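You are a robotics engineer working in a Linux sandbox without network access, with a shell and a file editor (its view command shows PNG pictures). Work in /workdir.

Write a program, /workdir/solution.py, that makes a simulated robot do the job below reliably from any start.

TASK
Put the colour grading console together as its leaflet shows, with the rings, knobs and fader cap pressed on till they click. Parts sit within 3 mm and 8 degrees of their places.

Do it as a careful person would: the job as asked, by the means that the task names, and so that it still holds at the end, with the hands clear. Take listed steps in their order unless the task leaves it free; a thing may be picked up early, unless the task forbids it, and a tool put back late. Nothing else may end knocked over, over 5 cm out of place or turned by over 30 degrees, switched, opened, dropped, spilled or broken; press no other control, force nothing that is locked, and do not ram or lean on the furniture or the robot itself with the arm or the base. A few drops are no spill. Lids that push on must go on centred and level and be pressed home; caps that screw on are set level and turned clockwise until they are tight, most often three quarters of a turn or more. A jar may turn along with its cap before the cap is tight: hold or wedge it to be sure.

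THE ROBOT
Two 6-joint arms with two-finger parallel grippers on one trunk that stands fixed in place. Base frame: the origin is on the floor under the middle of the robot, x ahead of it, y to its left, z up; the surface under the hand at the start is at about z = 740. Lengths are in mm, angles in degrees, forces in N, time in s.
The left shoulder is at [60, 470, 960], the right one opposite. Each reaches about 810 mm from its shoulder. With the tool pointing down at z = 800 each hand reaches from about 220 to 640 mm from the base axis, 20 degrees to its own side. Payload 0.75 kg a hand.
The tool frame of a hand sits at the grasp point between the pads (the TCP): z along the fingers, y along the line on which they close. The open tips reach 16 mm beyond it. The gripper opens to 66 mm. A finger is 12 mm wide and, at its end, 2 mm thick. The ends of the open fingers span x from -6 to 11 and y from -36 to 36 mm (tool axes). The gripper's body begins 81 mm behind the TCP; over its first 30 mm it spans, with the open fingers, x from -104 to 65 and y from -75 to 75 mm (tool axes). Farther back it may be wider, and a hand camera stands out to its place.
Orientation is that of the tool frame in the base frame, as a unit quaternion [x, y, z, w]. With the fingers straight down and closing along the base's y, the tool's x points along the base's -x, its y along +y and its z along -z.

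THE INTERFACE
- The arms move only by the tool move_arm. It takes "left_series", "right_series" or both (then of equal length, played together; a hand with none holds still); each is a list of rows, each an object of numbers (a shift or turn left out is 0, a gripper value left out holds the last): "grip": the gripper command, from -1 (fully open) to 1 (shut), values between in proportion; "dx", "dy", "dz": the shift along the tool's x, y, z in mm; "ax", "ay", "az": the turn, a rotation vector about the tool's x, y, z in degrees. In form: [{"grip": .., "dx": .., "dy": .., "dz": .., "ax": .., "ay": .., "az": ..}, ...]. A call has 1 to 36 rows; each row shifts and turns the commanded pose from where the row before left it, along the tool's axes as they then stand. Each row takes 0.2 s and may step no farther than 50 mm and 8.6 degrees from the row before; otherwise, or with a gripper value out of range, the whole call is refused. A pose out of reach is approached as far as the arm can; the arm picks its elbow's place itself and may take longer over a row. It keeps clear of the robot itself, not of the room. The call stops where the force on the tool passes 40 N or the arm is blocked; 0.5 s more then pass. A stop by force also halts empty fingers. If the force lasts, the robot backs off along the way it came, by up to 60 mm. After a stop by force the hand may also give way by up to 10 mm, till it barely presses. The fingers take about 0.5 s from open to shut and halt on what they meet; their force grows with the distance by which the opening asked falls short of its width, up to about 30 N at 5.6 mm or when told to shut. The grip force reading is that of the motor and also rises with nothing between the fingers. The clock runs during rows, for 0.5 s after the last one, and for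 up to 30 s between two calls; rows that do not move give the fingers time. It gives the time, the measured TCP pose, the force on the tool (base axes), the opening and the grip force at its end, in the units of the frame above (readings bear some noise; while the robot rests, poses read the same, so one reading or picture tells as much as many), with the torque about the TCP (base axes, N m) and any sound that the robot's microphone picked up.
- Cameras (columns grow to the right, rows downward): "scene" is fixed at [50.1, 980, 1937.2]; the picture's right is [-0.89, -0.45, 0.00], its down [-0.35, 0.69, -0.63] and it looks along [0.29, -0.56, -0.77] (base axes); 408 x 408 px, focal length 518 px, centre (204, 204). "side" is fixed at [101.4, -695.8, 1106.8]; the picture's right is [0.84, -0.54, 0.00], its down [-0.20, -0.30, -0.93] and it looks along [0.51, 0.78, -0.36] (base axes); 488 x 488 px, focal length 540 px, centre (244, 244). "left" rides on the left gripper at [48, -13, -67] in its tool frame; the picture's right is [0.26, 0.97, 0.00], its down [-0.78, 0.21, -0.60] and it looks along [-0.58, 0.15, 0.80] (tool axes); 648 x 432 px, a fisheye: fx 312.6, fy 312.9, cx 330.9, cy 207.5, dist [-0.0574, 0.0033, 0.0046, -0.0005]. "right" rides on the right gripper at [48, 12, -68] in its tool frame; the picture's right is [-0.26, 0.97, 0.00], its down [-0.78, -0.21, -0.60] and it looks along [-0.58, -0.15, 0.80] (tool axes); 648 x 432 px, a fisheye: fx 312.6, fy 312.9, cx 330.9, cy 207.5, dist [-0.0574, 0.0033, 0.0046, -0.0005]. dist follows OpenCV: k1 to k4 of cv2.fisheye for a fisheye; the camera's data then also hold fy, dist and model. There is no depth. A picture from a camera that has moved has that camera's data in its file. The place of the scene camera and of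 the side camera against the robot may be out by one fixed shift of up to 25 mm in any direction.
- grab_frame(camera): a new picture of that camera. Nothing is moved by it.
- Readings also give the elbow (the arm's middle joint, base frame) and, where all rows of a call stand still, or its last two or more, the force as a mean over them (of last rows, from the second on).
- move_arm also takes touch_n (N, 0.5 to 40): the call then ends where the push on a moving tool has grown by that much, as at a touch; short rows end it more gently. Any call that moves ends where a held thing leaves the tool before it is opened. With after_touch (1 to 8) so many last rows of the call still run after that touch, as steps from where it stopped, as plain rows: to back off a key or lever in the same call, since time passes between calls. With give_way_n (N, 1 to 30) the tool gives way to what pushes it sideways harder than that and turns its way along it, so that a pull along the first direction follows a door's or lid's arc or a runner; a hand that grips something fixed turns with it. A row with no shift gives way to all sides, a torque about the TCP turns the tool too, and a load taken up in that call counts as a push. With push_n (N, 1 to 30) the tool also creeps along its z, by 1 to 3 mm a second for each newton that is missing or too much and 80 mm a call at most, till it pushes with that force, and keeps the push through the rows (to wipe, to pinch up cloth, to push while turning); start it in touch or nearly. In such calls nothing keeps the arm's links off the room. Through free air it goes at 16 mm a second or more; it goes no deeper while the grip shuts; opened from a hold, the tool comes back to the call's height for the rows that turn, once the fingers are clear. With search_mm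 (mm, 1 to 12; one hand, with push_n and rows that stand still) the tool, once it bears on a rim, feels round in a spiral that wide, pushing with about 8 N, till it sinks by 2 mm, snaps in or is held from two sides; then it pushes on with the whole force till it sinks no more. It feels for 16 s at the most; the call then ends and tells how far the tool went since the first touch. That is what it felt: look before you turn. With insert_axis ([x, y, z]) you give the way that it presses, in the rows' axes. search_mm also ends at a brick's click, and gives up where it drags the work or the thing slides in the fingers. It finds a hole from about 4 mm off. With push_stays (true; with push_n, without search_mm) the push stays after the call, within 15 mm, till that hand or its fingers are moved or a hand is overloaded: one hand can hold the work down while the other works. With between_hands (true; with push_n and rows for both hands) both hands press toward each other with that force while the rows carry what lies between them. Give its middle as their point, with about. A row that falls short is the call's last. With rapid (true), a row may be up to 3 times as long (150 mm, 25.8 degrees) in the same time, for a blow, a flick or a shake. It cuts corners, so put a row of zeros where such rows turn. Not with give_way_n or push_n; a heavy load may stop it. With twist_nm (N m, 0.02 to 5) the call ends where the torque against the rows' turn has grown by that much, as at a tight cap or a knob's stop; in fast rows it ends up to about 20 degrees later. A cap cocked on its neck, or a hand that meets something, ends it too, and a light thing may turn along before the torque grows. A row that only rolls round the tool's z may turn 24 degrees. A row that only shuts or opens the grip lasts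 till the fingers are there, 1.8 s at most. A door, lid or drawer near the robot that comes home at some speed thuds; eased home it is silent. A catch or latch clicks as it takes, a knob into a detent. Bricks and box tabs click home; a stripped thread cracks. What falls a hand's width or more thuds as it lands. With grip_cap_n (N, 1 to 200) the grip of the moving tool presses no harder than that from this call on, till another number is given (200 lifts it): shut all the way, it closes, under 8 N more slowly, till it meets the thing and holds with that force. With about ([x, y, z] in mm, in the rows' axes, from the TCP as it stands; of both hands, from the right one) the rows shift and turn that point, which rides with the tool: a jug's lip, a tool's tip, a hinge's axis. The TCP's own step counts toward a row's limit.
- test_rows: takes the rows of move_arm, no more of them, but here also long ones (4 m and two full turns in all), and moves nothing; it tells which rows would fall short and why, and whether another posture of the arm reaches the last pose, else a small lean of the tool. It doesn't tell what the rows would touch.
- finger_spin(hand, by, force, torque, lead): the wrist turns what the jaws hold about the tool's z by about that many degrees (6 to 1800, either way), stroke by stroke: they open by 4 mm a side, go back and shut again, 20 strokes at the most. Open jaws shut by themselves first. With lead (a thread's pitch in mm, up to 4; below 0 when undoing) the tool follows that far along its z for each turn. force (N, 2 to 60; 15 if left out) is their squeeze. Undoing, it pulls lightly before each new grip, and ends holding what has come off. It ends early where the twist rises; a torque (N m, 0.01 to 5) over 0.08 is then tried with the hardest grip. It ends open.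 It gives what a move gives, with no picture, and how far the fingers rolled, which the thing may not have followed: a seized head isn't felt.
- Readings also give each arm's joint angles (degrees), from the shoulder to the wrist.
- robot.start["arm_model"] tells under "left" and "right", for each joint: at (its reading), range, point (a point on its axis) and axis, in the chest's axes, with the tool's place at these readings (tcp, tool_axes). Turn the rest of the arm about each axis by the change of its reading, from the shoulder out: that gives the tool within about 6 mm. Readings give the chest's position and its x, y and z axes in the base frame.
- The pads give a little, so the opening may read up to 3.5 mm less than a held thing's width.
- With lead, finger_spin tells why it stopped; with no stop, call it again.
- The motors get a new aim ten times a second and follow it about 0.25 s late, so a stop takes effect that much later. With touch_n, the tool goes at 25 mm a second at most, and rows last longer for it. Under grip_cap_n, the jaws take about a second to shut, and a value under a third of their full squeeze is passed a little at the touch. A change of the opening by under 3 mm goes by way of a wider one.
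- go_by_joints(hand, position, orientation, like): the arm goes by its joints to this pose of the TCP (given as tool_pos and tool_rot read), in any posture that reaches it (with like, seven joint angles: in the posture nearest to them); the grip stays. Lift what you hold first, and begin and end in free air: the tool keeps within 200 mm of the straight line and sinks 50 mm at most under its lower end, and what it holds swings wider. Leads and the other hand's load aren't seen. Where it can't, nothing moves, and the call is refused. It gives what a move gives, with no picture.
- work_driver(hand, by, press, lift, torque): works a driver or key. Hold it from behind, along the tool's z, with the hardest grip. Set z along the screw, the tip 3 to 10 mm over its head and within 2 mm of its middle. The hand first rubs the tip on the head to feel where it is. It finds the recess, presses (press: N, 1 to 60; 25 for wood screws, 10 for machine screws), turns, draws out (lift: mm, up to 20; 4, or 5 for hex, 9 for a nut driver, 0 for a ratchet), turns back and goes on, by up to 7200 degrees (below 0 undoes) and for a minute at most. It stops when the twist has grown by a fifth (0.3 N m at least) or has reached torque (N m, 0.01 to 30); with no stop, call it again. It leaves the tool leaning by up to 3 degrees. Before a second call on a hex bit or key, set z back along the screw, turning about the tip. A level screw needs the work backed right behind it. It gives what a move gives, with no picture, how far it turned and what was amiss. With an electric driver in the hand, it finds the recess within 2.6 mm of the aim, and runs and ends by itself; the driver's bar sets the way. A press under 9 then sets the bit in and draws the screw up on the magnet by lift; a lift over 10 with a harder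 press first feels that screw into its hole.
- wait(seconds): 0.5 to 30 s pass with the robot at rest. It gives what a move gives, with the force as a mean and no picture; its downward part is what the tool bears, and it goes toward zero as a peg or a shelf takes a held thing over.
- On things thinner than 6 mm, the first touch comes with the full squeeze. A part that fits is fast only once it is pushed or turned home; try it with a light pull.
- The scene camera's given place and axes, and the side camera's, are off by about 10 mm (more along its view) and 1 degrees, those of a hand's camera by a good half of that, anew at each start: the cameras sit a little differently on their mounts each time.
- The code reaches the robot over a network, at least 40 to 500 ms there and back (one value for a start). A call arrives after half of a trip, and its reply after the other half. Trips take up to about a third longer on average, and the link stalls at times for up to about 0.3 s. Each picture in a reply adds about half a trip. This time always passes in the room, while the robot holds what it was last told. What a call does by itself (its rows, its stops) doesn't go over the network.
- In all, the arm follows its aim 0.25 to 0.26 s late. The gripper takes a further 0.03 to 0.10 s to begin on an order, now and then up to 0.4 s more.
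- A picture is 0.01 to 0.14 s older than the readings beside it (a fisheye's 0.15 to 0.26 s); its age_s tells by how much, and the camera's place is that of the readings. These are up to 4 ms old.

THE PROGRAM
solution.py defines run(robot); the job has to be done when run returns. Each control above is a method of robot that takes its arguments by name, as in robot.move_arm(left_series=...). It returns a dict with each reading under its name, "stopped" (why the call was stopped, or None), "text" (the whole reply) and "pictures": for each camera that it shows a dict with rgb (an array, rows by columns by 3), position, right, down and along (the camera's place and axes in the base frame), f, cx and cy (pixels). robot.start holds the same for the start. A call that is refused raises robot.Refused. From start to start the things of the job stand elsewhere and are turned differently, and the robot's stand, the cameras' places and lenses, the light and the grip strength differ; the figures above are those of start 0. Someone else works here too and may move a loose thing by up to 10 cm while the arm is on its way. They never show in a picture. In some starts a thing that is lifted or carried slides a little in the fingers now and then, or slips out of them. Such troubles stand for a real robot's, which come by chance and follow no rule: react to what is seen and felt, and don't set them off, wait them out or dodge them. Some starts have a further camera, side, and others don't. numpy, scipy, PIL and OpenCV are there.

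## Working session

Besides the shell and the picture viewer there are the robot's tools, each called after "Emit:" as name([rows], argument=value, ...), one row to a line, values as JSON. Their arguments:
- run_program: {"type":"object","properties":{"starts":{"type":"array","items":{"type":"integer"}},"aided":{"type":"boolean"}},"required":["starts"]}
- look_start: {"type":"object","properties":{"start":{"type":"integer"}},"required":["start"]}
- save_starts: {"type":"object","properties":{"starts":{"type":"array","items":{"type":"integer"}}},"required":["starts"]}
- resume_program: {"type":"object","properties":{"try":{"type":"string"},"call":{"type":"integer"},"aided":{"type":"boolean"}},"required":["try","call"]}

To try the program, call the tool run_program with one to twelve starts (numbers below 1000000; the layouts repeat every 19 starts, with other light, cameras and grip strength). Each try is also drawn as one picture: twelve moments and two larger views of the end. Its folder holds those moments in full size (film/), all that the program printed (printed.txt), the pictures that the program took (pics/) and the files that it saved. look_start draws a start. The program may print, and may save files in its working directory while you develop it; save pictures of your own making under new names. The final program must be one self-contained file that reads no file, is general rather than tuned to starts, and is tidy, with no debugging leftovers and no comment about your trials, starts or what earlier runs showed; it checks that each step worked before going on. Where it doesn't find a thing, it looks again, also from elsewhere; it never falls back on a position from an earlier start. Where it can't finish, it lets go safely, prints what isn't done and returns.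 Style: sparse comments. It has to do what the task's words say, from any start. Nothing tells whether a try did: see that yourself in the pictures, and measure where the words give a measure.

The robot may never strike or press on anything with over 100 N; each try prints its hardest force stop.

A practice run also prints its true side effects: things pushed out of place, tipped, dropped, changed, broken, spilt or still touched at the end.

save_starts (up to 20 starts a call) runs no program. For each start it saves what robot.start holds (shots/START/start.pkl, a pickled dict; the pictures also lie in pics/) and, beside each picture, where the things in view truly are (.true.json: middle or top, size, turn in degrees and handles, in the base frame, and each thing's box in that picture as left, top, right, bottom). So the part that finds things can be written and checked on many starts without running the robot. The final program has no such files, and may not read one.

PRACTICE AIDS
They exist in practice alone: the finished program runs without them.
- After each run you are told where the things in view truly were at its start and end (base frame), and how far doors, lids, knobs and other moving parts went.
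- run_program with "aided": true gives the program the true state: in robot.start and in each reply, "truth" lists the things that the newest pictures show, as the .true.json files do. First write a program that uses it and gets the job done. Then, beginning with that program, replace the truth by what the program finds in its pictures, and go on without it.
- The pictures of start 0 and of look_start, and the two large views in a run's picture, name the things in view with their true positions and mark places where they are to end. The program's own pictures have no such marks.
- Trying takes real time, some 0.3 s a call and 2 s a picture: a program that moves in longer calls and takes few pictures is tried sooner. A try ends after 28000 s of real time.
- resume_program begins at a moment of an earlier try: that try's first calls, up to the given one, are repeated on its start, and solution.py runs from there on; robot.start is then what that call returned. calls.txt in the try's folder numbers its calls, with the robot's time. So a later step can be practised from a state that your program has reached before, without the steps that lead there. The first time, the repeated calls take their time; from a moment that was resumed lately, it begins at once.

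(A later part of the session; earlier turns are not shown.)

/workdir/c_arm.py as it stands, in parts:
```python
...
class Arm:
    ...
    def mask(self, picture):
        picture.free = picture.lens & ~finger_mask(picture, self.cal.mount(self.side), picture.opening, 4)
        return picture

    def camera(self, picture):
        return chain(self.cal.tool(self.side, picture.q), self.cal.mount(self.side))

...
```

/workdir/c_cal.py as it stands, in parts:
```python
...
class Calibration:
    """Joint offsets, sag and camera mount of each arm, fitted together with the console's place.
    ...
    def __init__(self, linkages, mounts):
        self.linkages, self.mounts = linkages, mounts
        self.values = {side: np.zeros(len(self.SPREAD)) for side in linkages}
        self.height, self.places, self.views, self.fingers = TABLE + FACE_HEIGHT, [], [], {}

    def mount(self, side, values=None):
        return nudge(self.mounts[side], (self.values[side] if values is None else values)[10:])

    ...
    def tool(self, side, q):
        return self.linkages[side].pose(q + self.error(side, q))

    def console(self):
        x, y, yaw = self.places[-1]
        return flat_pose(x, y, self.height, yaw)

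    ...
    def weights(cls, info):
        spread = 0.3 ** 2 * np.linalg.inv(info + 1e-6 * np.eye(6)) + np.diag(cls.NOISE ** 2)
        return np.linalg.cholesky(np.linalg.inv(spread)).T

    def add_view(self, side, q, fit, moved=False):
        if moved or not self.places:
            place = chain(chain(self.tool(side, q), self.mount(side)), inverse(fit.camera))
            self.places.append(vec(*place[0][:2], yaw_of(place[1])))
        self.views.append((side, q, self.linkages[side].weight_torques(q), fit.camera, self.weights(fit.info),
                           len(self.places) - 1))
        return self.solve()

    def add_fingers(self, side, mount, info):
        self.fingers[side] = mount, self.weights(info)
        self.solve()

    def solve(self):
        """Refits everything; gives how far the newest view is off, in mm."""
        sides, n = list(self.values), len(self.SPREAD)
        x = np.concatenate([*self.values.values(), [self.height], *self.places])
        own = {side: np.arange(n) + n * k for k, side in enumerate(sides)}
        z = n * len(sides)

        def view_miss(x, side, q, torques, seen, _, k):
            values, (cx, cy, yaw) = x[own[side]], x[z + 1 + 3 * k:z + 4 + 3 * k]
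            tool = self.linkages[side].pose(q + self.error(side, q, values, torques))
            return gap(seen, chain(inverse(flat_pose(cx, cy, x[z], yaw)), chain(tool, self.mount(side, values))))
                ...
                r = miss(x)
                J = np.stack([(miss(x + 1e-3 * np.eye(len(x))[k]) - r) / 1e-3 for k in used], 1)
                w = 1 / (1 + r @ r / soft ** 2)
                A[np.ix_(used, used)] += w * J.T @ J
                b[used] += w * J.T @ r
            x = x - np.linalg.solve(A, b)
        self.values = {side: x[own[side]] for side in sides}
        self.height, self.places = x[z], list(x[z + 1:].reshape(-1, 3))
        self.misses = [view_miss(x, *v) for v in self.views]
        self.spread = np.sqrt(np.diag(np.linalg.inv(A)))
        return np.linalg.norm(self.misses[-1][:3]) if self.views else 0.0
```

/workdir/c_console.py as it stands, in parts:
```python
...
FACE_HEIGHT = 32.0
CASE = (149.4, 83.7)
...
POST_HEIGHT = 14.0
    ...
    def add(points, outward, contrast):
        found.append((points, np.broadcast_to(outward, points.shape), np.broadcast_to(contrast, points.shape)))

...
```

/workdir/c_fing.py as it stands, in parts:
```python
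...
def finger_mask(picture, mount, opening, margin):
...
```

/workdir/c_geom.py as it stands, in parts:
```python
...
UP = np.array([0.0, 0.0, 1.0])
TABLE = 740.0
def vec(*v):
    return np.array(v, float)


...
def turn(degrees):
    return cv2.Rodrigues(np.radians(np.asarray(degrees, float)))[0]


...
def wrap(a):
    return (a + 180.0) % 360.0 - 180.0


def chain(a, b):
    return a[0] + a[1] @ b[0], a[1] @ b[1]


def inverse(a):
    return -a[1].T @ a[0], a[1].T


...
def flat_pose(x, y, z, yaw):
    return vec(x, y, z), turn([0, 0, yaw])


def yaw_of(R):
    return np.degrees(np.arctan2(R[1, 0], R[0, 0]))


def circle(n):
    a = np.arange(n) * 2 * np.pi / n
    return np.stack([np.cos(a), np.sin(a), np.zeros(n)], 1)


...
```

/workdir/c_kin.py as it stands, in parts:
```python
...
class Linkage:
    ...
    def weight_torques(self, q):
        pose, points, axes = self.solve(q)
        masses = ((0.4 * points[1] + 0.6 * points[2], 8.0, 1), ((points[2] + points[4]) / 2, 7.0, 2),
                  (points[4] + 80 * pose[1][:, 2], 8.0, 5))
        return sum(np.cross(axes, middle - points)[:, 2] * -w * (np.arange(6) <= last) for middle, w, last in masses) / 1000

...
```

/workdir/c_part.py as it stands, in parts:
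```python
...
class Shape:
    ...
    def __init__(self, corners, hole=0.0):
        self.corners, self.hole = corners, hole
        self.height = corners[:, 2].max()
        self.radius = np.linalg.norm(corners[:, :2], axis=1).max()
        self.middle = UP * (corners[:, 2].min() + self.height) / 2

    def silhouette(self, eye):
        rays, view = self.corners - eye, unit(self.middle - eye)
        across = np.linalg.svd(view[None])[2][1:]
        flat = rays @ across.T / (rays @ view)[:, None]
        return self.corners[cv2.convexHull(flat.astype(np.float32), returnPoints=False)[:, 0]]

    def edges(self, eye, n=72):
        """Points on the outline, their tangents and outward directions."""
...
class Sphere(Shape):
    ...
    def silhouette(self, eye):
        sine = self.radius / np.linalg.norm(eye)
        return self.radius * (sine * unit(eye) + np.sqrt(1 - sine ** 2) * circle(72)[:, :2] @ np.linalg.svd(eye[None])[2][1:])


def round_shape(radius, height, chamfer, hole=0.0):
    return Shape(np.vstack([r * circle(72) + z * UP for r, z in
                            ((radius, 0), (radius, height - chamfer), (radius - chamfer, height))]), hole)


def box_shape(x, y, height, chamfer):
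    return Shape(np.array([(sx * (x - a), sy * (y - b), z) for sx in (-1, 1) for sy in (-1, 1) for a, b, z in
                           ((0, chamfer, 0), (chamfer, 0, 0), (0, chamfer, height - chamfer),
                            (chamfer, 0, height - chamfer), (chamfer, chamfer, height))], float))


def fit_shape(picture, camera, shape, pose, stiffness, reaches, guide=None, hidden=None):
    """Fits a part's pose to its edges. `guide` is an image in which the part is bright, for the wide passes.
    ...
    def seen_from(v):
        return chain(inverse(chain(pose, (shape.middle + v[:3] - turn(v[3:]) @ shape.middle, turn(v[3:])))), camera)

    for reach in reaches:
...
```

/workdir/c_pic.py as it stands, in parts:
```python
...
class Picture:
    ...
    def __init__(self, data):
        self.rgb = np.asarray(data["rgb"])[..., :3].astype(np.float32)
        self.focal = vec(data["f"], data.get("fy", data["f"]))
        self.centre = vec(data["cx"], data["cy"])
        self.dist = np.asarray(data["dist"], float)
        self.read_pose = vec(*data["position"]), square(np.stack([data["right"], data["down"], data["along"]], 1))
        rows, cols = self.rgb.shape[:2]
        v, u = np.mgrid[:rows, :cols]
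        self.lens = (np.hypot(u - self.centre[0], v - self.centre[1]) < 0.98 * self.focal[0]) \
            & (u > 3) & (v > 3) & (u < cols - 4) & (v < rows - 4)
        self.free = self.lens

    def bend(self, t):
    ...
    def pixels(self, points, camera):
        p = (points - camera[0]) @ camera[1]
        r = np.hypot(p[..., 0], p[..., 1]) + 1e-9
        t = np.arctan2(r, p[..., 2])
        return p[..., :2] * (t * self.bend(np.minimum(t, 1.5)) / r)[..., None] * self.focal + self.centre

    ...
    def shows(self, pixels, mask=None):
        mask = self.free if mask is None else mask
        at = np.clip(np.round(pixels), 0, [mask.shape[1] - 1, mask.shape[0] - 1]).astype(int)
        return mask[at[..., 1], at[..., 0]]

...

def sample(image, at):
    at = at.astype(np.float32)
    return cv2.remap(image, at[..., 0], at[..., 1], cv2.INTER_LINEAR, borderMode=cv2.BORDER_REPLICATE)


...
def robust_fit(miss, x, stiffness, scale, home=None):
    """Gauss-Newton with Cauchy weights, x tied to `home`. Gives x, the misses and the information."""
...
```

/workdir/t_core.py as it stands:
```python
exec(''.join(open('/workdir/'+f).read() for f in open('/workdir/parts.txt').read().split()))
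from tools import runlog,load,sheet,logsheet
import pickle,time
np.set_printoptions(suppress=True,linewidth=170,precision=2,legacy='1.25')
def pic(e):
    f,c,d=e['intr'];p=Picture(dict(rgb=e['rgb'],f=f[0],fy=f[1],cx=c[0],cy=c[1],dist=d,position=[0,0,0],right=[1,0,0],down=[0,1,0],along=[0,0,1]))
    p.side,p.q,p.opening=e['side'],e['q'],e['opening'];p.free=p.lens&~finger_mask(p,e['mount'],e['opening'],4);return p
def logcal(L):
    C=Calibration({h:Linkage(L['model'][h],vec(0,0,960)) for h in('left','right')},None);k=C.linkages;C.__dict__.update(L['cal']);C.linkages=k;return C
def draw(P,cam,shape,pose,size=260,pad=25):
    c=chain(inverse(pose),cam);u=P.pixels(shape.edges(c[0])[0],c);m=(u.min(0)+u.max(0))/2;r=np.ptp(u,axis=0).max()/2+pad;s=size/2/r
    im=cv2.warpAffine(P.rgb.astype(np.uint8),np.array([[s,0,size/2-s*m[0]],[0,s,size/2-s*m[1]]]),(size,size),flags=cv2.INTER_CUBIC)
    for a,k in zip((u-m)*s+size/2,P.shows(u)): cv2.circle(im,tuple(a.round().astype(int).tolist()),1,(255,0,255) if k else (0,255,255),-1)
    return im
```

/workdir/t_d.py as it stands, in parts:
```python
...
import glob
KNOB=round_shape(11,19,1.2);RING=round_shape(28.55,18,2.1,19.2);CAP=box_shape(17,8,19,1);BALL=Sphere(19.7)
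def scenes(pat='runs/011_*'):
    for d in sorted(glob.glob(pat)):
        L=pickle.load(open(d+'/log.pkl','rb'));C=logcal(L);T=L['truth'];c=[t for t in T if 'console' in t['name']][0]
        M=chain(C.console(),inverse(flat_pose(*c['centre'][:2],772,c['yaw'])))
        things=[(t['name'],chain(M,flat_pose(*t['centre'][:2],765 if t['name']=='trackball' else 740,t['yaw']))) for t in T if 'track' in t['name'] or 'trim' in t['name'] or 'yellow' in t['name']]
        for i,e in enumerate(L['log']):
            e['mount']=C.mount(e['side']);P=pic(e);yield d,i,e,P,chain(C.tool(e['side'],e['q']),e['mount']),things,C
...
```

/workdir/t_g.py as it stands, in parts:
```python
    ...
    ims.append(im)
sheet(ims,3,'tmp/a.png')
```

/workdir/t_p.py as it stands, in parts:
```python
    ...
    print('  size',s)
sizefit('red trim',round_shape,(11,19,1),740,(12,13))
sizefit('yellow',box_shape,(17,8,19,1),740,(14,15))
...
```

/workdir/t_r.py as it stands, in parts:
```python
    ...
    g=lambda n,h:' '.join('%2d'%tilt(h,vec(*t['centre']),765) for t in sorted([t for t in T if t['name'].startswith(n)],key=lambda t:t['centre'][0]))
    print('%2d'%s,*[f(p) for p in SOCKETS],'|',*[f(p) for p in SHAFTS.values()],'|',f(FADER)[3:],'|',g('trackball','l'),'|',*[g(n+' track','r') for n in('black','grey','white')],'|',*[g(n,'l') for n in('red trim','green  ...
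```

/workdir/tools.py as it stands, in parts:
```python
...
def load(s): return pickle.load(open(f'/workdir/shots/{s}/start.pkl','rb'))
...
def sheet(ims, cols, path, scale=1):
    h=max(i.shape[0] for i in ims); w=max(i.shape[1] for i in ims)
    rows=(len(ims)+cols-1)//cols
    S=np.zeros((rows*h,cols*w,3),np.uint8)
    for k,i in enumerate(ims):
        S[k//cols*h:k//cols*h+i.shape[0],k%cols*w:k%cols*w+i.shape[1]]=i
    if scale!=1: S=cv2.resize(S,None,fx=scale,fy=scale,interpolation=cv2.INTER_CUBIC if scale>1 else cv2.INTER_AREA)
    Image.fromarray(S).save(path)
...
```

```bash
cd /workdir; cat > c_find.py <<'E'
class Kind:
    """What a part looks like and how it is held. `tint` is log red/green and log green/blue."""

    def __init__(self, shape, tint, width, opening, tips, seated, meets):
        self.shape, self.tint, self.width, self.opening = shape, tint, width, opening
        self.tips = tips        # height of the fingertips in the part's frame
        self.seated = seated    # height of the part over the face when it is home
        self.meets = meets      # and where it first touches


TABLE_TINT = vec(-0.12, 0.06)
BALL = Kind(Sphere(19.7), vec(0.9, 0), 37.5, 58, -6, 11, 11)
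RING = Kind(round_shape(28.55, 18, 2.1, 19.2), None, 56.5, 66, 4, 0, 8)
KNOBS = {colour: Kind(round_shape(11, 19, 1.2), tint, 20.5, 40, 4, 1.5, POST_HEIGHT) for colour, tint in
         (("red", vec(0.85, 0.06)), ("green", vec(-0.46, 0.33)), ("blue", vec(-0.38, -0.4)))}
CAP = Kind(box_shape(17, 8, 19, 1), vec(0.03, 0.6), 15.8, 36, 4, 1.5, POST_HEIGHT)


def tints(picture):
    """Each pixel's tint, with the fingers taken as grey."""
    log = np.log(cv2.GaussianBlur(picture.rgb, (0, 0), 0.8) + 8)
    tint = log[..., :2] - log[..., 1:]
    grey = picture.fingers & (picture.rgb.min(2) > 40) & (picture.rgb.max(2) < 235)
    return tint - np.median(tint[grey], axis=0) if grey.any() else tint


def likeness(picture, kind):
    """An image that is 100 where it has the part's colour and 0 on the table."""
    if picture.tint is None:
        picture.tint = tints(picture)
    own, seen = kind.tint - TABLE_TINT, picture.tint - TABLE_TINT
    along, across = seen @ own / (own @ own), abs(seen @ vec(own[1], -own[0])) / (own @ own)
    return (100 * np.clip(along - 0.7 * across, 0, 1)).astype(np.float32)


def outline_mask(picture, camera, shape, pose, margin=0):
    eye = chain(inverse(pose), camera)
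    mask = np.zeros(picture.lens.shape, np.uint8)
    corners = picture.pixels(shape.edges(eye[0])[0], eye)
    cv2.fillConvexPoly(mask, cv2.convexHull((16 * corners).round().astype(np.int32)), 1, shift=4)
    return cv2.dilate(mask, cv2.getStructuringElement(cv2.MORPH_ELLIPSE, (2 * margin + 1,) * 2)) > 0


def fill(picture, camera, kind, pose, guide):
    """How much more of the part's colour lies inside its outline than just outside."""
    inside, near, far = (outline_mask(picture, camera, kind.shape, pose, m) for m in (0, 2, 7))
    inside, band = guide[inside & picture.free], guide[far & ~near & picture.free]
    if len(inside) < 30 or len(band) < 30:
        return 0.0
    level = np.clip(np.percentile(inside, 75) / 2, 22, 45)
    return (inside > level).mean() - (band > level).mean()


def likely_spots(picture, camera, kind, z, guide, count):
    """Where such a part may stand on a floor at height z, best first."""
    cell, shape = 1.5, kind.shape
    xs, ys = (np.arange(-400, 400, cell) + c for c in camera[0][:2])
    height = z + (shape.height if kind is RING else shape.middle[2])
    x, y = np.meshgrid(xs, ys, indexing="ij")
    at = picture.pixels(np.stack([x, y, np.full_like(x, height)], -1), camera)
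    seen = picture.shows(at) & (np.hypot(x - camera[0][0], y - camera[0][1]) < 1.7 * (camera[0][2] - height))
    if kind is RING:
        view = cv2.GaussianBlur(np.log(sample(picture.rgb, at) + 30), (0, 0), 0.8)
        slope = cv2.Sobel(view, -1, 0, 1, scale=1 / 8) + 1j * cv2.Sobel(view, -1, 1, 0, scale=1 / 8)
        edge = (slope ** 2).mean(2)
        edge = edge / (abs(edge) + 0.03 ** 2) * seen
        k = np.arange(-22, 23) * cell
        k = k[:, None] + 1j * k + 1e-6
        rims = sum(np.exp(-0.5 * ((abs(k) - r) / 1.2) ** 2) / r for r in (shape.hole, shape.radius - 1))
        rims = rims * (k / abs(k)) ** 2 / rims.sum()
        score, least = cv2.filter2D(edge.real, -1, rims.real) + cv2.filter2D(edge.imag, -1, rims.imag), 0.12
    else:
        score, least = cv2.GaussianBlur(sample(guide, at) * seen, (0, 0), 0.5 * min(shape.radius, kind.width / 2) / cell), 22
    score = score.astype(np.float32)
    i, j = np.nonzero((score >= cv2.dilate(score, np.ones((15, 15)))) & (score > least))
    return [vec(xs[i[k]], ys[j[k]], z) for k in np.argsort(-score[i, j])[:count]]


def examine(picture, camera, kind, pose, guide, stiffness, reach, hidden=None):
    """Fits a part near a pose. Gives the pose, its merit from 0 to 1, and the share in view."""
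    reaches = [r for r in (16, 11, 7, 4) if r <= reach] + [2, 2]
    pose, share, visible = fit_shape(picture, camera, kind.shape, pose, stiffness, reaches, guide, hidden)
    merit = share if kind is RING else (3 * fill(picture, camera, kind, pose, guide) + share) / 4
    return pose, merit, visible


STANDING = vec(0.05, 0.05, 3, 30, 30, 0.05)


def find_parts(picture, camera, kind, z, allowed=lambda point: True):
    """All parts of a kind that stand at height z, as (merit, share in view, pose)."""
    guide = None if kind is RING else likeness(picture, kind)
    found = []
    for spot in filter(allowed, likely_spots(picture, camera, kind, z, guide, 10)):
        reach = 4 if kind is RING else 8 * picture.focal[0] / np.linalg.norm(spot - camera[0])
        pose, merit, visible = max((examine(picture, camera, kind, flat_pose(*spot, yaw), guide, STANDING, max(reach, 4))
                                    for yaw in (range(0, 180, 30) if kind is CAP else (0,))), key=lambda fit: fit[1])
        if merit > 0.3 and visible > 0.3 and all(np.linalg.norm(pose[0] - other[2][0]) > 15 for other in found):
            found.append((merit, visible, pose))
    return found


E
sed -i 's/c_part.py c_cell.py/c_part.py c_find.py c_cell.py/' parts.txt
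python - <<'E'
import re
s=open('/workdir/c_pic.py').read()
s=s.replace("        self.free = self.lens\n","        self.free, self.fingers, self.tint = self.lens, None, None\n")
open('/workdir/c_pic.py','w').write(s)
s=open('/workdir/c_arm.py').read()
s=s.replace("        picture.free = picture.lens & ~finger_mask(picture, self.cal.mount(self.side), picture.opening, 4)\n","        picture.fingers = picture.lens & finger_mask(picture, self.cal.mount(self.side), picture.opening, 4)\n        picture.free = picture.lens & ~picture.fingers\n")
open('/workdir/c_arm.py','w').write(s)
s=open('/workdir/t_core.py').read()
s=s.replace("p.free=p.lens&~finger_mask(p,e['mount'],e['opening'],4);","p.fingers=p.lens&finger_mask(p,e['mount'],e['opening'],4);p.free=p.lens&~p.fingers;")
open('/workdir/t_core.py','w').write(s)
s=open('/workdir/t_d.py').read()
s=s.replace("KNOB=round_shape(11,19,1.2);RING=round_shape(28.55,18,2.1,19.2);CAP=box_shape(17,8,19,1);BALL=Sphere(19.7)\n","")
open('/workdir/t_d.py','w').write(s)
E
cat > t_e.py <<'E'
from t_d import *
import sys
KINDS={'trackball':BALL,'ring':RING,'red trim':KNOBS['red'],'green trim':KNOBS['green'],'blue trim':KNOBS['blue'],'yellow':CAP}
res=[];t0=time.time();n=0
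for d,i,e,P,cam,things,C in scenes():
    if hash(d)*0+int(d.split('start')[1])%2!=int(sys.argv[1]): continue
    con=C.console();n+=1
    def off(p):
        l=chain(inverse(con),(p,np.eye(3)))[0];return abs(l[0])>CASE[0] or abs(l[1])>CASE[1]
    for name,kind in KINDS.items():
        z=C.height-32+(25 if kind is BALL else 0)
        F=find_parts(P,cam,kind,z,off);T=[(nm,p) for nm,p in things if (nm==name if kind is BALL else name in nm)]
        used=set()
        for nm,p in T:
            c=chain(inverse(p),cam);vis=P.shows(P.pixels(kind.shape.edges(c[0])[0],c)).mean();ob=np.hypot(*(p[0]-cam[0])[:2])/(cam[0][2]-755)
            m=[k for k,f in enumerate(F) if np.linalg.norm((f[2][0]-p[0])[:2])<14]
            used|=set(m)
            if m: f=F[m[0]];res.append(dict(d=d,i=i,name=nm,k=name,t='hit',merit=f[0],vis=f[1],ob=ob,err=np.linalg.norm((f[2][0]-p[0])[:2]),yaw=wrap(2*(yaw_of(f[2][1])-yaw_of(p[1])))/2,pose=f[2]))
            elif vis>.5 and ob<1.6: res.append(dict(d=d,i=i,name=nm,k=name,t='miss',merit=0,vis=vis,ob=ob,pose=p))
        for k,f in enumerate(F):
            if k not in used: res.append(dict(d=d,i=i,name=name,k=name,t='false',merit=f[0],vis=f[1],ob=np.hypot(*(f[2][0]-cam[0])[:2])/(cam[0][2]-755),pose=f[2]))
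print('s/pic',(time.time()-t0)/n)
pickle.dump(res,open('tmp/res%s.pkl'%sys.argv[1],'wb'))
E
cat > t_e2.py <<'E'
from t_core import *
R=pickle.load(open('tmp/res0.pkl','rb'))+pickle.load(open('tmp/res1.pkl','rb'))
for k in sorted({r['k'] for r in R}):
    H=[r for r in R if r['k']==k and r['t']=='hit' and r['vis']>.7];M=[r for r in R if r['k']==k and r['t']=='miss' and r['vis']>.7];F=[r for r in R if r['k']==k and r['t']=='false' and r['vis']>.5]
    print(k,len(H),'merit',np.percentile([r['merit'] for r in H],[0,5,20,50]),'err',np.percentile([r['err'] for r in H],[50,95,100]),'miss',len(M),'false',len(F),np.sort([r['merit'] for r in F])[::-1][:8])
    if k=='yellow': print(np.array([r['yaw'] for r in H]).round())
E
export OMP_NUM_THREADS=1; time (python t_e.py 0 & python t_e.py 1; wait); python t_e2.py
```

```text
s/pic 0.6261616706848144
s/pic 0.5902343344688415
blue trim 64 merit [0.65 0.76 0.82 0.85] err [1.63 4.61 6.8 ] miss 0 false 0 []
green trim 25 merit [0.5  0.54 0.76 0.8 ] err [ 2.13  9.74 10.99] miss 0 false 0 []
red trim 58 merit [0.67 0.76 0.81 0.85] err [1.21 3.51 4.27] miss 0 false 380 [0.77 0.73 0.65 0.64 0.64 0.63 0.62 0.62]
ring 118 merit [0.39 0.53 0.65 0.74] err [1.28 2.66 3.55] miss 0 false 105 [0.47 0.42 0.42 0.41 0.41 0.41 0.41 0.4 ]
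trackball 171 merit [0.51 0.69 0.77 0.81] err [1.5 3.8 7.4] miss 1 false 20 [0.53 0.52 0.48 0.46 0.44 0.43 0.42 0.4 ]
yellow 28 merit [0.44 0.47 0.53 0.76] err [2.39 8.71 9.4 ] miss 1 false 11 [0.51 0.49 0.36 0.34 0.34 0.34 0.33 0.33]
[ -0. -10.  -1.  -4. -47.   1.   4. -15. -19.  10.   4.   5.   1.   4.   9.   6.   2.   1.   4.  26. -71.  -7.  -1.  -2.   1.  -1. -49.   3.]
real	0m59.706s
user	1m27.300s
sys	0m8.780s
```

```bash
cd /workdir; cat > t_e3.py <<'E'
from t_e import_dummy if False else None
E
cat > t_e3.py <<'E'
from t_d import *
import sys
KINDS={'trackball':BALL,'ring':RING,'red trim':KNOBS['red'],'green trim':KNOBS['green'],'blue trim':KNOBS['blue'],'yellow':CAP}
R=pickle.load(open('tmp/res0.pkl','rb'))+pickle.load(open('tmp/res1.pkl','rb'))
sel=[]
for ex in sys.argv[1:]:
    c,n=ex.rsplit(':',1);S=[r for r in R if eval(c,{},r)];S.sort(key=lambda r:-r['merit'] if r['t']=='false' else r['merit']);sel+=S[:int(n)]
ims={}
for d,i,e,P,cam,things,C in scenes():
    for k,r in enumerate(sel):
        if r['d']==d and r['i']==i:
            im=draw(P,cam,KINDS[r['k']].shape,r['pose'],150,14);cv2.putText(im,'%s %s %.2f'%(r['t'][0],r['k'][:3],r['merit']),(2,12),0,.42,(0,0,0),1);cv2.putText(im,'%s/%d v%.1f o%.1f'%(d[14:],i,r['vis'],r['ob']),(2,145),0,.4,(255,0,255),1);ims[k]=im
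sheet([ims[k] for k in sorted(ims)],9,'tmp/a.png')
E
python t_e3.py "k=='yellow' and t!='false' and vis>.7:18" "k=='green trim' and t=='hit' and vis>.7:5" "k=='red trim' and t=='false' and vis>.5:7" "k=='ring' and t=='false' and vis>.5:4" "k=='ring' and t=='hit' and vis>.7:5" "k=='trackball' and t=='false' and vis>.5:3" "k=='trackball' and t!='false' and vis>.7:3"
```

```text
(no output)
```

View /workdir/tmp/a.png

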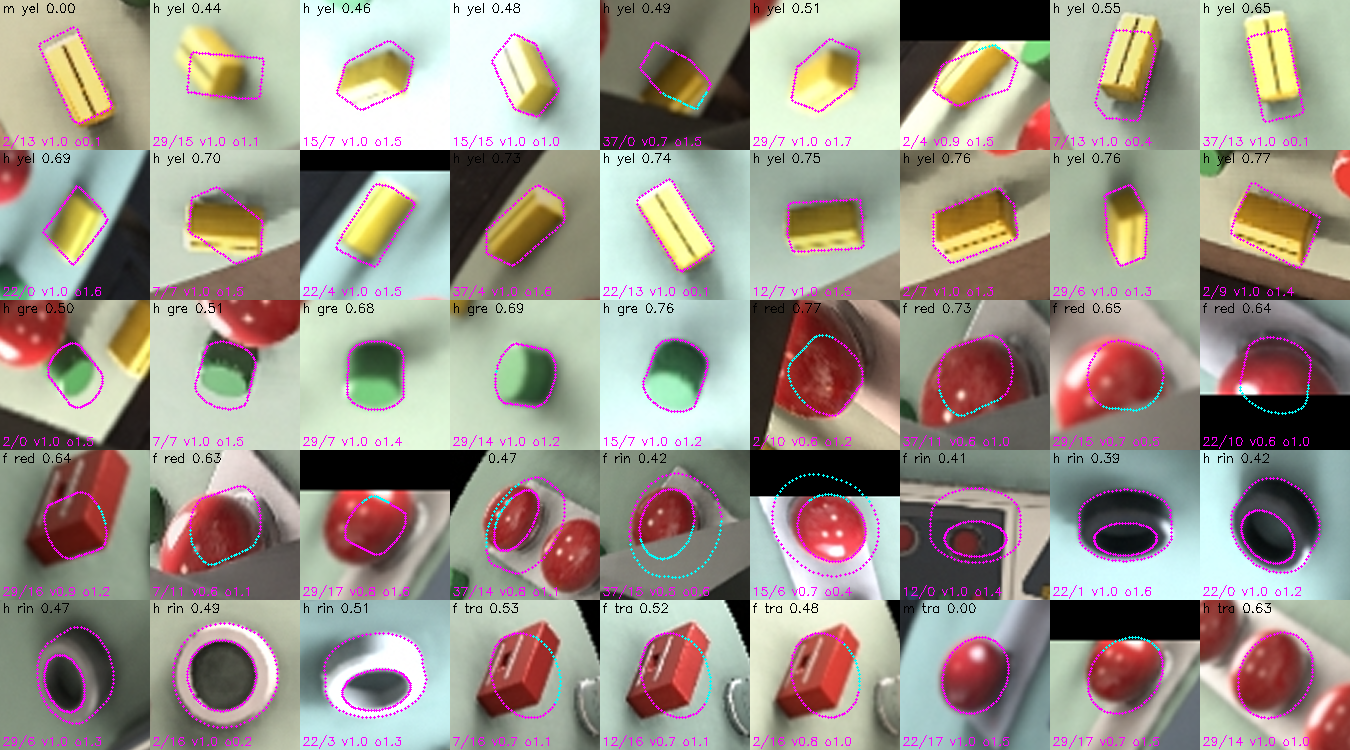

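```bash
cd /workdir; cat > c_find.py <<'E'
class Kind:
    """What a part looks like and how it is held. `tint` is log red/green and log green/blue."""

    def __init__(self, shape, tint, width, opening, tips, seated, meets):
        self.shape, self.tint, self.width, self.opening = shape, tint, width, opening
        self.tips = tips        # height of the fingertips in the part's frame
        self.seated = seated    # height of the part over the face when it is home
        self.meets = meets      # and where it first touches


TABLE_TINT = vec(-0.12, 0.06)
BALL = Kind(Sphere(19.7), vec(0.9, 0), 37.5, 58, -6, 11, 11)
RING = Kind(round_shape(28.55, 18, 2.1, 19.2), None, 56.5, 66, 4, 0, 8)
KNOBS = {colour: Kind(round_shape(11, 19, 1.2), tint, 20.5, 40, 4, 1.5, POST_HEIGHT) for colour, tint in
         (("red", vec(0.85, 0.06)), ("green", vec(-0.46, 0.33)), ("blue", vec(-0.38, -0.4)))}
CAP = Kind(box_shape(17, 8, 19, 1), vec(0.03, 0.6), 15.8, 36, 4, 1.5, POST_HEIGHT)


def likeness(picture, kind):
    """An image that is 1 where it has the part's colour and 0 on the table. The fingers serve as grey."""
    log = np.log(cv2.GaussianBlur(picture.rgb, (0, 0), 0.7) + 8)
    tint = log[..., :2] - log[..., 1:]
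    grey = picture.fingers & (picture.rgb.min(2) > 40) & (picture.rgb.max(2) < 235)
    own, seen = kind.tint - TABLE_TINT, tint - TABLE_TINT - (np.median(tint[grey][::7], axis=0) if grey.any() else 0)
    return ((seen @ own - 0.6 * abs(seen @ vec(own[1], -own[0]))) / (own @ own)).astype(np.float32)


def outline_mask(picture, camera, shape, pose, margin=0):
    eye = chain(inverse(pose), camera)
    mask = np.zeros(picture.lens.shape, np.uint8)
    corners = picture.pixels(shape.edges(eye[0])[0], eye)
    cv2.fillConvexPoly(mask, cv2.convexHull((16 * corners).round().astype(np.int32)), 1, shift=4)
    return cv2.dilate(mask, disc(margin)) > 0


def likely_spots(picture, camera, kind, z, guide):
    """Where such a part may stand at height z, best first."""
    cell, shape = 1.5, kind.shape
    xs, ys = (np.arange(-360, 360, cell) + c for c in camera[0][:2])
    height = z + (shape.height if kind is RING else shape.middle[2])
    x, y = np.meshgrid(xs, ys, indexing="ij")
    at = picture.pixels(np.stack([x, y, np.full_like(x, height)], -1), camera)
    seen = picture.shows(at) & (np.hypot(x - camera[0][0], y - camera[0][1]) < 1.7 * (camera[0][2] - height))
    if kind is RING:
        view = cv2.GaussianBlur(np.log(sample(picture.rgb, at) + 30), (0, 0), 0.8)
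        slope = cv2.Sobel(view, -1, 0, 1, scale=1 / 8) + 1j * cv2.Sobel(view, -1, 1, 0, scale=1 / 8)
        edge = (slope ** 2).mean(2)
        edge = edge / (abs(edge) + 0.03 ** 2) * seen
        k = np.arange(-22, 23) * cell
        k = k[:, None] + 1j * k + 1e-6
        rims = sum(np.exp(-0.5 * ((abs(k) - r) / 1.2) ** 2) / r for r in (shape.hole, shape.radius - 1))
        rims = rims * (k / abs(k)) ** 2 / rims.sum()
        score, least = cv2.filter2D(edge.real, -1, rims.real) + cv2.filter2D(edge.imag, -1, rims.imag), 0.12
    else:
        score, least = cv2.GaussianBlur(np.clip(sample(guide, at), 0, 1) * seen, (0, 0), kind.width / 4 / cell), 0.2
    score = score.astype(np.float32)
    i, j = np.nonzero((score >= cv2.dilate(score, np.ones((15, 15)))) & (score > least))
    return [vec(xs[i[k]], ys[j[k]], z) for k in np.argsort(-score[i, j])[:12]]


def blob_around(picture, guide, pixel, size, scale):
    """The outline of the patch of colour at a pixel; `size` is its radius and `scale` pixels per mm."""
    v, u = np.ogrid[:guide.shape[0], :guide.shape[1]]
    away = np.hypot(u - pixel[0], v - pixel[1]) / size
    core, around = (away < 0.6) & picture.free, (away > 1.4) & (away < 2.2) & picture.free
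    if core.sum() < 10 or around.sum() < 30:
        return None
    low, high = max(np.percentile(guide[around], 60), -0.1), np.percentile(guide[core], 75)
    mask = ((guide > low + np.clip(0.4 * (high - low), 0.15, 0.3)) & picture.free & (away < 2.2)).astype(np.uint8)
    mask = cv2.morphologyEx(mask, cv2.MORPH_CLOSE, disc(int(1.5 + 0.7 * scale)))
    labels = cv2.connectedComponents(cv2.morphologyEx(mask, cv2.MORPH_OPEN, disc(int(1.5 + 1.5 * scale))))[1]
    counts = np.bincount(labels[core], minlength=2)[1:]
    if counts.max() < 0.3 * core.sum():
        return None
    mask &= cv2.dilate((labels == 1 + counts.argmax()).astype(np.uint8), disc(2))
    return max(cv2.findContours(mask, cv2.RETR_EXTERNAL, cv2.CHAIN_APPROX_NONE)[0], key=len)[:, 0].astype(float)


def fit_blob(picture, camera, shape, pose, outline, stiffness):
    """Fits a part's pose to how far a patch reaches in each direction.

    Gives the pose, the misfit in mm and the share of directions that nothing hides.
    """
    ways = circle(32)[:, :2]
    ends = outline[(outline @ ways.T).argmax(0)]
    clear = picture.shows(ends, cv2.erode(picture.free.astype(np.uint8), disc(3)) > 0)
    scale = picture.focal[0] / np.linalg.norm(pose[0] - camera[0])

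    def miss(x):
        eye = chain(inverse(shape.nudged(pose, x)), camera)
        over = (picture.pixels(shape.silhouette(eye[0]), eye) @ ways.T).max(0) - (ends * ways).sum(1)
        return np.where(clear, over, np.minimum(over, 0))

    x = np.zeros(6)
    for _ in range(4):
        x, left, _ = robust_fit(miss, x, stiffness, 1.5 * scale, np.zeros(6))
    left = left - clear * np.clip(left.sum() / max(clear.sum(), 1), -1, 1)
    return shape.nudged(pose, x), np.sqrt((left ** 2).sum() / max(clear.sum(), 1)) / scale, clear.mean()


STANDING = vec(0.02, 0.02, 1, 30, 30, 0.01)


def find_parts(picture, camera, kind, z, allowed=lambda point: True):
    """All parts of a kind that stand at height z, as (misfit in mm, share in view, pose)."""
    guide = None if kind is RING else likeness(picture, kind)
    found, shape = [], kind.shape
    for spot in filter(allowed, likely_spots(picture, camera, kind, z, guide)):
        scale = picture.focal[0] / np.linalg.norm(spot + shape.middle - camera[0])
        if kind is RING:
            pose, share, visible = fit_shape(picture, camera, shape, flat_pose(*spot, 0), STANDING, (2 * scale + 2, 3, 2, 2))
            misfit = 3 * (1 - share)
        else:
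            outline = blob_around(picture, guide, picture.pixels(spot + shape.middle, camera), shape.size * scale, scale)
            if outline is None:
                continue
            pose, misfit, visible = min((fit_blob(picture, camera, shape, flat_pose(*spot, yaw), outline, STANDING)
                                         for yaw in (range(0, 180, 45) if kind is CAP else (0,))), key=lambda fit: fit[1])
        if misfit < 3 and visible > 0.3 and all(np.linalg.norm(pose[0] - other[2][0]) > 15 for other in found):
            found.append((misfit, visible, pose))
    return found


E
python - <<'E'
s=open('/workdir/c_part.py').read()
s=s.replace("""        self.middle = UP * (corners[:, 2].min() + self.height) / 2
""","""        self.middle = UP * (corners[:, 2].min() + self.height) / 2
        self.size = np.linalg.norm(corners - self.middle, axis=1).max()

    def nudged(self, pose, x):
        R = turn(x[3:])
        return chain(pose, (self.middle + x[:3] - R @ self.middle, R))
""")
s=s.replace("""        return chain(inverse(chain(pose, (shape.middle + v[:3] - turn(v[3:]) @ shape.middle, turn(v[3:])))), camera)
""","""        return chain(inverse(shape.nudged(pose, v)), camera)
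""")
open('/workdir/c_part.py','w').write(s)
s=open('/workdir/c_pic.py').read()
s=s.replace("self.free, self.fingers, self.tint = self.lens, None, None","self.free, self.fingers = self.lens, None")
s=s.replace("def sample(","""def disc(radius):
    return cv2.getStructuringElement(cv2.MORPH_ELLIPSE, (2 * radius + 1,) * 2)


def sample(""")
open('/workdir/c_pic.py','w').write(s)
s=open('/workdir/c_fing.py').read()
s=s.replace("cv2.getStructuringElement(cv2.MORPH_ELLIPSE, (2 * margin + 1,) * 2)","disc(margin)")
open('/workdir/c_fing.py','w').write(s)
s=open('/workdir/t_e2.py').read()
s=s.replace("[0,5,20,50]","[50,80,95,100]").replace("[::-1][:8]","[:8]")
open('/workdir/t_e2.py','w').write(s)
s=open('/workdir/t_e3.py').read()
s=s.replace("-r['merit'] if r['t']=='false' else r['merit']","r['merit'] if r['t']=='false' else -(r['merit'] or 9)")
open('/workdir/t_e3.py','w').write(s)
E
export OMP_NUM_THREADS=1; time (python t_e.py 0 & python t_e.py 1; wait); python t_e2.py;python t_e3.py "k=='yellow' and t!='false' and vis>.7:12" "k=='green trim' and t!='false' and vis>.7:3"  "k=='blue trim' and t!='false' and vis>.7:3" "k=='red trim' and t!='false' and vis>.7:3" "k=='red trim' and t=='false' and vis>.5:3"  "k=='yellow' and t=='false' and vis>.5:3" "k=='trackball' and t=='false' and vis>.5:3" "k=='trackball' and t!='false' and vis>.7:6"
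```

```text
s/pic 0.7035941481590271
s/pic 0.6940205693244934
blue trim 62 merit [0.33 0.41 0.54 0.73] err [1.9  4.65 6.57] miss 1 false 0 []
green trim 24 merit [0.34 0.46 1.14 1.37] err [1.77 6.31 9.34] miss 0 false 0 []
red trim 51 merit [0.32 0.37 0.42 0.53] err [1.57 3.57 4.56] miss 2 false 6 [1.97 2.05 2.05 2.35 2.36 2.75]
ring 119 merit [0.75 1.03 1.34 1.99] err [1.28 2.81 8.16] miss 0 false 668 [1.71 1.72 1.73 1.73 1.73 1.78 1.79 1.79]
trackball 159 merit [0.37 0.54 0.81 1.11] err [1.46 3.79 4.72] miss 3 false 1 [2.99]
yellow 25 merit [0.63 0.79 1.47 2.78] err [2.89 5.93 6.16] miss 1 false 2 [0.72 1.23]
[-0.  2. -1. -2.  1.  2.  1. -0.  3.  1. -0.  1.  1.  5.  5. -2.  2.  1. -6. -0.  3.  0. -2.  0. -1.]
real	1m10.032s
user	1m44.396s
sys	0m8.310s
```

View /workdir/tmp/a.png

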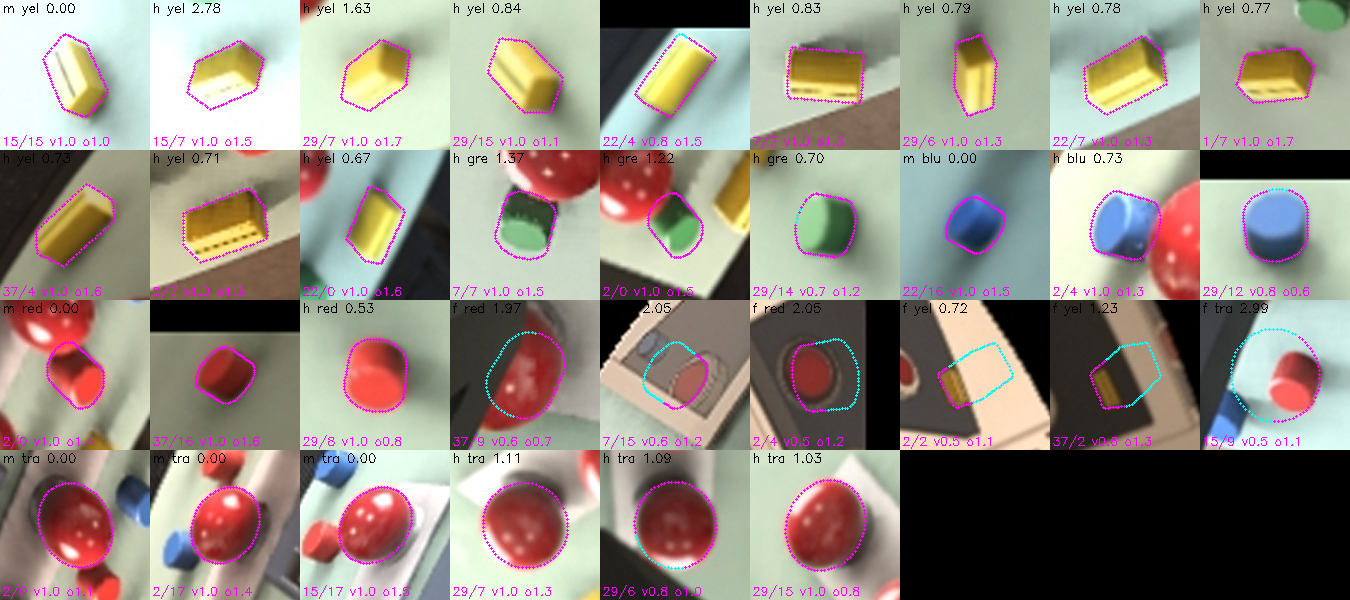

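```bash
cd /workdir; cat > t_s.py <<'E'
from t_d import *
R=pickle.load(open('tmp/res0.pkl','rb'))+pickle.load(open('tmp/res1.pkl','rb'))
S={};ims={}
for d,i,e,P,cam,things,C in scenes():
    for r in R:
        if r['d']==d and r['i']==i and r['k']=='ring' and r['t']=='hit' and r['vis']>.6:
            p=r['pose'][0]
            def val(pts,q):
                at=P.pixels(pts,cam);at=at[P.shows(at)];return np.percentile(sample(P.rgb,at[None])[0],q,axis=0)
            top=val(p+circle(48)*23+18*UP,50);tab=val(p+circle(48)*58,60)
            m=outline_mask(P,cam,RING.shape,r['pose']);m=cv2.erode(m.astype(np.uint8),disc(2))>0;al=P.rgb[m&P.free];
            hole=val(np.vstack([p+circle(24)*k+18*UP for k in(5,10,15)]),50)
            S.setdefault(r['name'],[]).append([np.log(top[0]/tab[0]),np.log(top.mean()/tab.mean()),top.min(),tab[0],np.log(np.percentile(al[:,0],10)/tab[0]),np.log(hole[0]/tab[0]),r['ob']])
            ims.setdefault(r['name'],[]).append((tab[0],draw(P,cam,RING.shape,r['pose'],130,14)))
for n,v in S.items():
    v=np.array(v);print(n,len(v),*[np.percentile(v[:,k],[0,10,50,90,100]) for k in range(6)])
    if 'black' not in n: print(v[np.argsort(-v[:,3])][:8])
sheet(sum([[i for _,i in sorted(v,key=lambda a:-a[0])[:10]] for v in ims.values()],[]),10,'tmp/a.png')
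E
python t_s.py
```

```text
black trackball ring 25 [-1.48 -1.03 -0.88 -0.39 -0.31] [-1.53 -1.1  -0.96 -0.45 -0.37] [ 40.01  48.48  63.66 115.67 147.25] [103.91 126.86 171.77 231.17 251.33] [-2.75 -2.55 -2.2  -1.79 -1.54] [-2.4  -2.32 -1.65 -0.93 -0.77]
white trackball ring 29 [0.09 0.16 0.33 0.62 0.72] [0.06 0.17 0.31 0.58 0.64] [177.84 194.42 241.91 254.74 254.91] [106.19 131.85 174.09 217.46 232.13] [-1.03 -1.01 -0.84 -0.78 -0.7 ] [-0.97 -0.85 -0.71 -0.59 -0.5 ]
[[  0.09   0.11 254.08 232.13  -0.79  -0.71   1.09]
 [  0.12   0.14 253.9  227.03  -0.82  -0.56   1.39]
 [  0.12   0.06 254.82 225.99  -1.03  -0.85   1.49]
 [  0.17   0.19 254.91 215.33  -0.85  -0.77   0.53]
 [  0.25   0.27 254.78 198.31  -0.84  -0.69   0.17]
 [  0.26   0.28 254.08 196.18  -0.7   -0.59   1.32]
 [  0.27   0.31 236.48 195.17  -0.79  -0.59   1.54]
 [  0.28   0.21 246.61 193.58  -0.9   -0.83   1.35]]
grey trackball ring 77 [0.02 0.06 0.1  0.14 0.18] [-0.05 -0.    0.04  0.07  0.12] [115.09 129.65 163.37 202.49 221.27] [114.71 129.18 158.92 194.68 208.41] [-1.59 -1.32 -1.19 -1.01 -0.88] [-1.5  -1.2  -1.   -0.83 -0.61]
[[  0.05  -0.02 218.03 208.41  -1.26  -1.13   1.09]
 [  0.09   0.02 221.27 207.69  -0.99  -0.81   0.39]
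 [  0.06   0.   219.19 205.68  -1.05  -0.84   0.87]
 [  0.07   0.   218.42 204.2   -1.08  -0.93   1.07]
 [  0.02  -0.05 201.84 202.68  -0.93  -0.8    0.78]
 [  0.12   0.06 193.09 198.22  -1.06  -0.88   1.11]
 [  0.14   0.07 211.54 196.26  -1.09  -0.96   1.14]
 [  0.06   0.01 207.79 195.36  -1.2   -1.04   1.2 ]]
```

View /workdir/tmp/a.png

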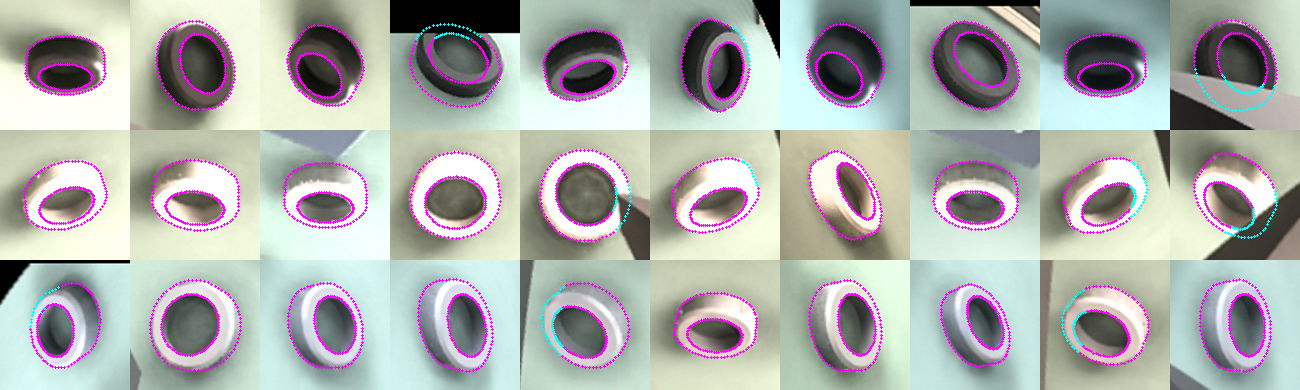

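```bash
cd /workdir
python - <<'E'
s=open('/workdir/c_cal.py').read()
a=s.index("    def add_view(");b=s.index("    def add_fingers(")
s=s[:a]+'''    def add_view(self, side, q, fit):
        """Adds a view of the console; one that can't be squared with the others means it was moved."""
        view = side, q, self.linkages[side].weight_torques(q), fit.camera, self.weights(fit.info)
        before = self.values, self.height, self.places, self.cost
        if self.places:
            self.views.append((*view, len(self.places) - 1))
            self.solve()
            if self.cost < before[3] + 60:
                return
            self.views.pop()
            self.values, self.height, self.places, self.cost = before
        place = chain(chain(self.tool(side, q), self.mount(side)), inverse(fit.camera))
        self.places.append(vec(*place[0][:2], yaw_of(place[1])))
        self.views.append((*view, len(self.places) - 1))
        self.solve()

'''+s[b:]
s=s.replace('''        """Refits everything; gives how far the newest view is off, in mm."""
''','')
a=s.index("        self.misses =")
s=s[:a]+"        self.cost = prior @ (x - home) ** 2 + sum(miss(x) @ miss(x) for miss, _ in terms)\n\n\n"
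s=s.replace("self.height, self.places, self.views, self.fingers = TABLE + FACE_HEIGHT, [], [], {}","self.height, self.places, self.views, self.fingers, self.cost = TABLE + FACE_HEIGHT, [], [], {}, 0.0")
open('/workdir/c_cal.py','w').write(s)
E
cat > t_c.py <<'E'
from t_core import *
import glob
for d in sorted(glob.glob('runs/011_*')):
    L=pickle.load(open(d+'/log.pkl','rb'));C0=logcal(L)
    for mv in (0,8):
      C=Calibration(C0.linkages,C0.mounts);out=[];done=set()
      for k,(side,q,tq,cam,w,_) in enumerate(C0.views):
        if side not in done: C.fingers[side]=C0.fingers[side];C.solve();done.add(side)
        class F: pass
        f=F();f.camera=(cam[0]+[mv*(k>=9),0,0],cam[1]);f.info=w;C.weights=lambda w:w
        c=C.cost;n=len(C.places);C.add_view(side,q,f);out.append('%.0f%s'%(C.cost-c,'*'*(len(C.places)-n)))
      print(d[-7:],mv,*out)
E
python t_c.py; python -c "
from tools import *
d=load(0);print(d.keys());print(d['arm_model']['left']['range'])"; grep -h -A3 -m3 "heard" runs/010*/out.txt | cut -c1-400 | head -5
```

```text
_start1 0 3* 2 10 38 10 2 2 2 3 3 12 7
_start1 8 3* 2 10 38 10 2 2 2 3 2* 12 8
start12 0 1* 4 4 14 13 3 9 5 5 25 6 5
start12 8 1* 4 4 14 13 3 9 5 5 20* 9 4
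start15 0 0* 2 10 6 6 8 4 4 4 11 13 6
start15 8 0* 2 10 6 6 8 4 4 4 5* 15 6
_start2 0 0* 5 4 9 7 4 2 2 5 4 8 4
_start2 8 0* 5 4 9 7 4 2 2 5 1* 10 5
start22 0 0* 10 7 14 9 4 2 1 4 8 5 5
start22 8 0* 10 7 14 9 4 2 1 4 7* 3 5
start29 0 4* 5 7 10 18 17 14 7 18 13 4 9
start29 8 4* 5 7 10 18 17 14 7 18 12* 4 9
start37 0 0* 4 3 17 15 4 1 2 4 8 11
start37 8 0* 4 3 17 15 4 1 2 4 7* 12
_start7 0 0* 2 2 19 10 10 2 8 9 11 6
_start7 8 0* 2 2 19 10 10 2 8 9 7* 8
dict_keys(['stopped', 'text', 'time', 'left_tool_pos', 'left_tool_rot', 'left_ft_force', 'left_ft_torque', 'left_opening', 'left_finger_force', 'left_joint angles', 'left_elbow', 'right_tool_pos', 'right_tool_rot', 'right_ft_force', 'right_ft_torque', 'right_opening', 'right_finger_force', 'right_joint angles', 'right_elbow', 'chest position', 'chest axes', 'pictures', 'arm_model'])
[[-175.0, 175.0], [-104.0, 70.0], [0.0, 0.0], [2.0, 178.0], [-175.0, 175.0], [-105.0, 126.0], [-175.0, 175.0]]
search t139.3 r [470.02 -82.92 789.89] [ 0.04  0.24 -0.57 -0.3  -0.09 -0.11] F [-6.  -5.5  0.9] op 56.7 27.6 stopped in row 2 (right hand): it sank and bears again, or is held from two sides; the commanded pose is now the measured one ['the right tool went since the first touch: [0.2, -0.9, -1.3]', 'heard: snap', 'stopped in row 2 (right hand): it sank and bears again, or is held from two sides; t
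open t140.3 r [470.22 -83.33 789.9 ]  F [-7.5 -6.9 -0.4] op 66.3 0.1  
red trim [473.79 222.86 738.54] 0.9305555555555556 1.0
down t155.1 l [470.12 226.14 757.02] [ 1.03 -1.4   0.33  0.17  0.23 -0.27] F [-4.4  1.6  5.2] op 40.5 0.0  
--
```

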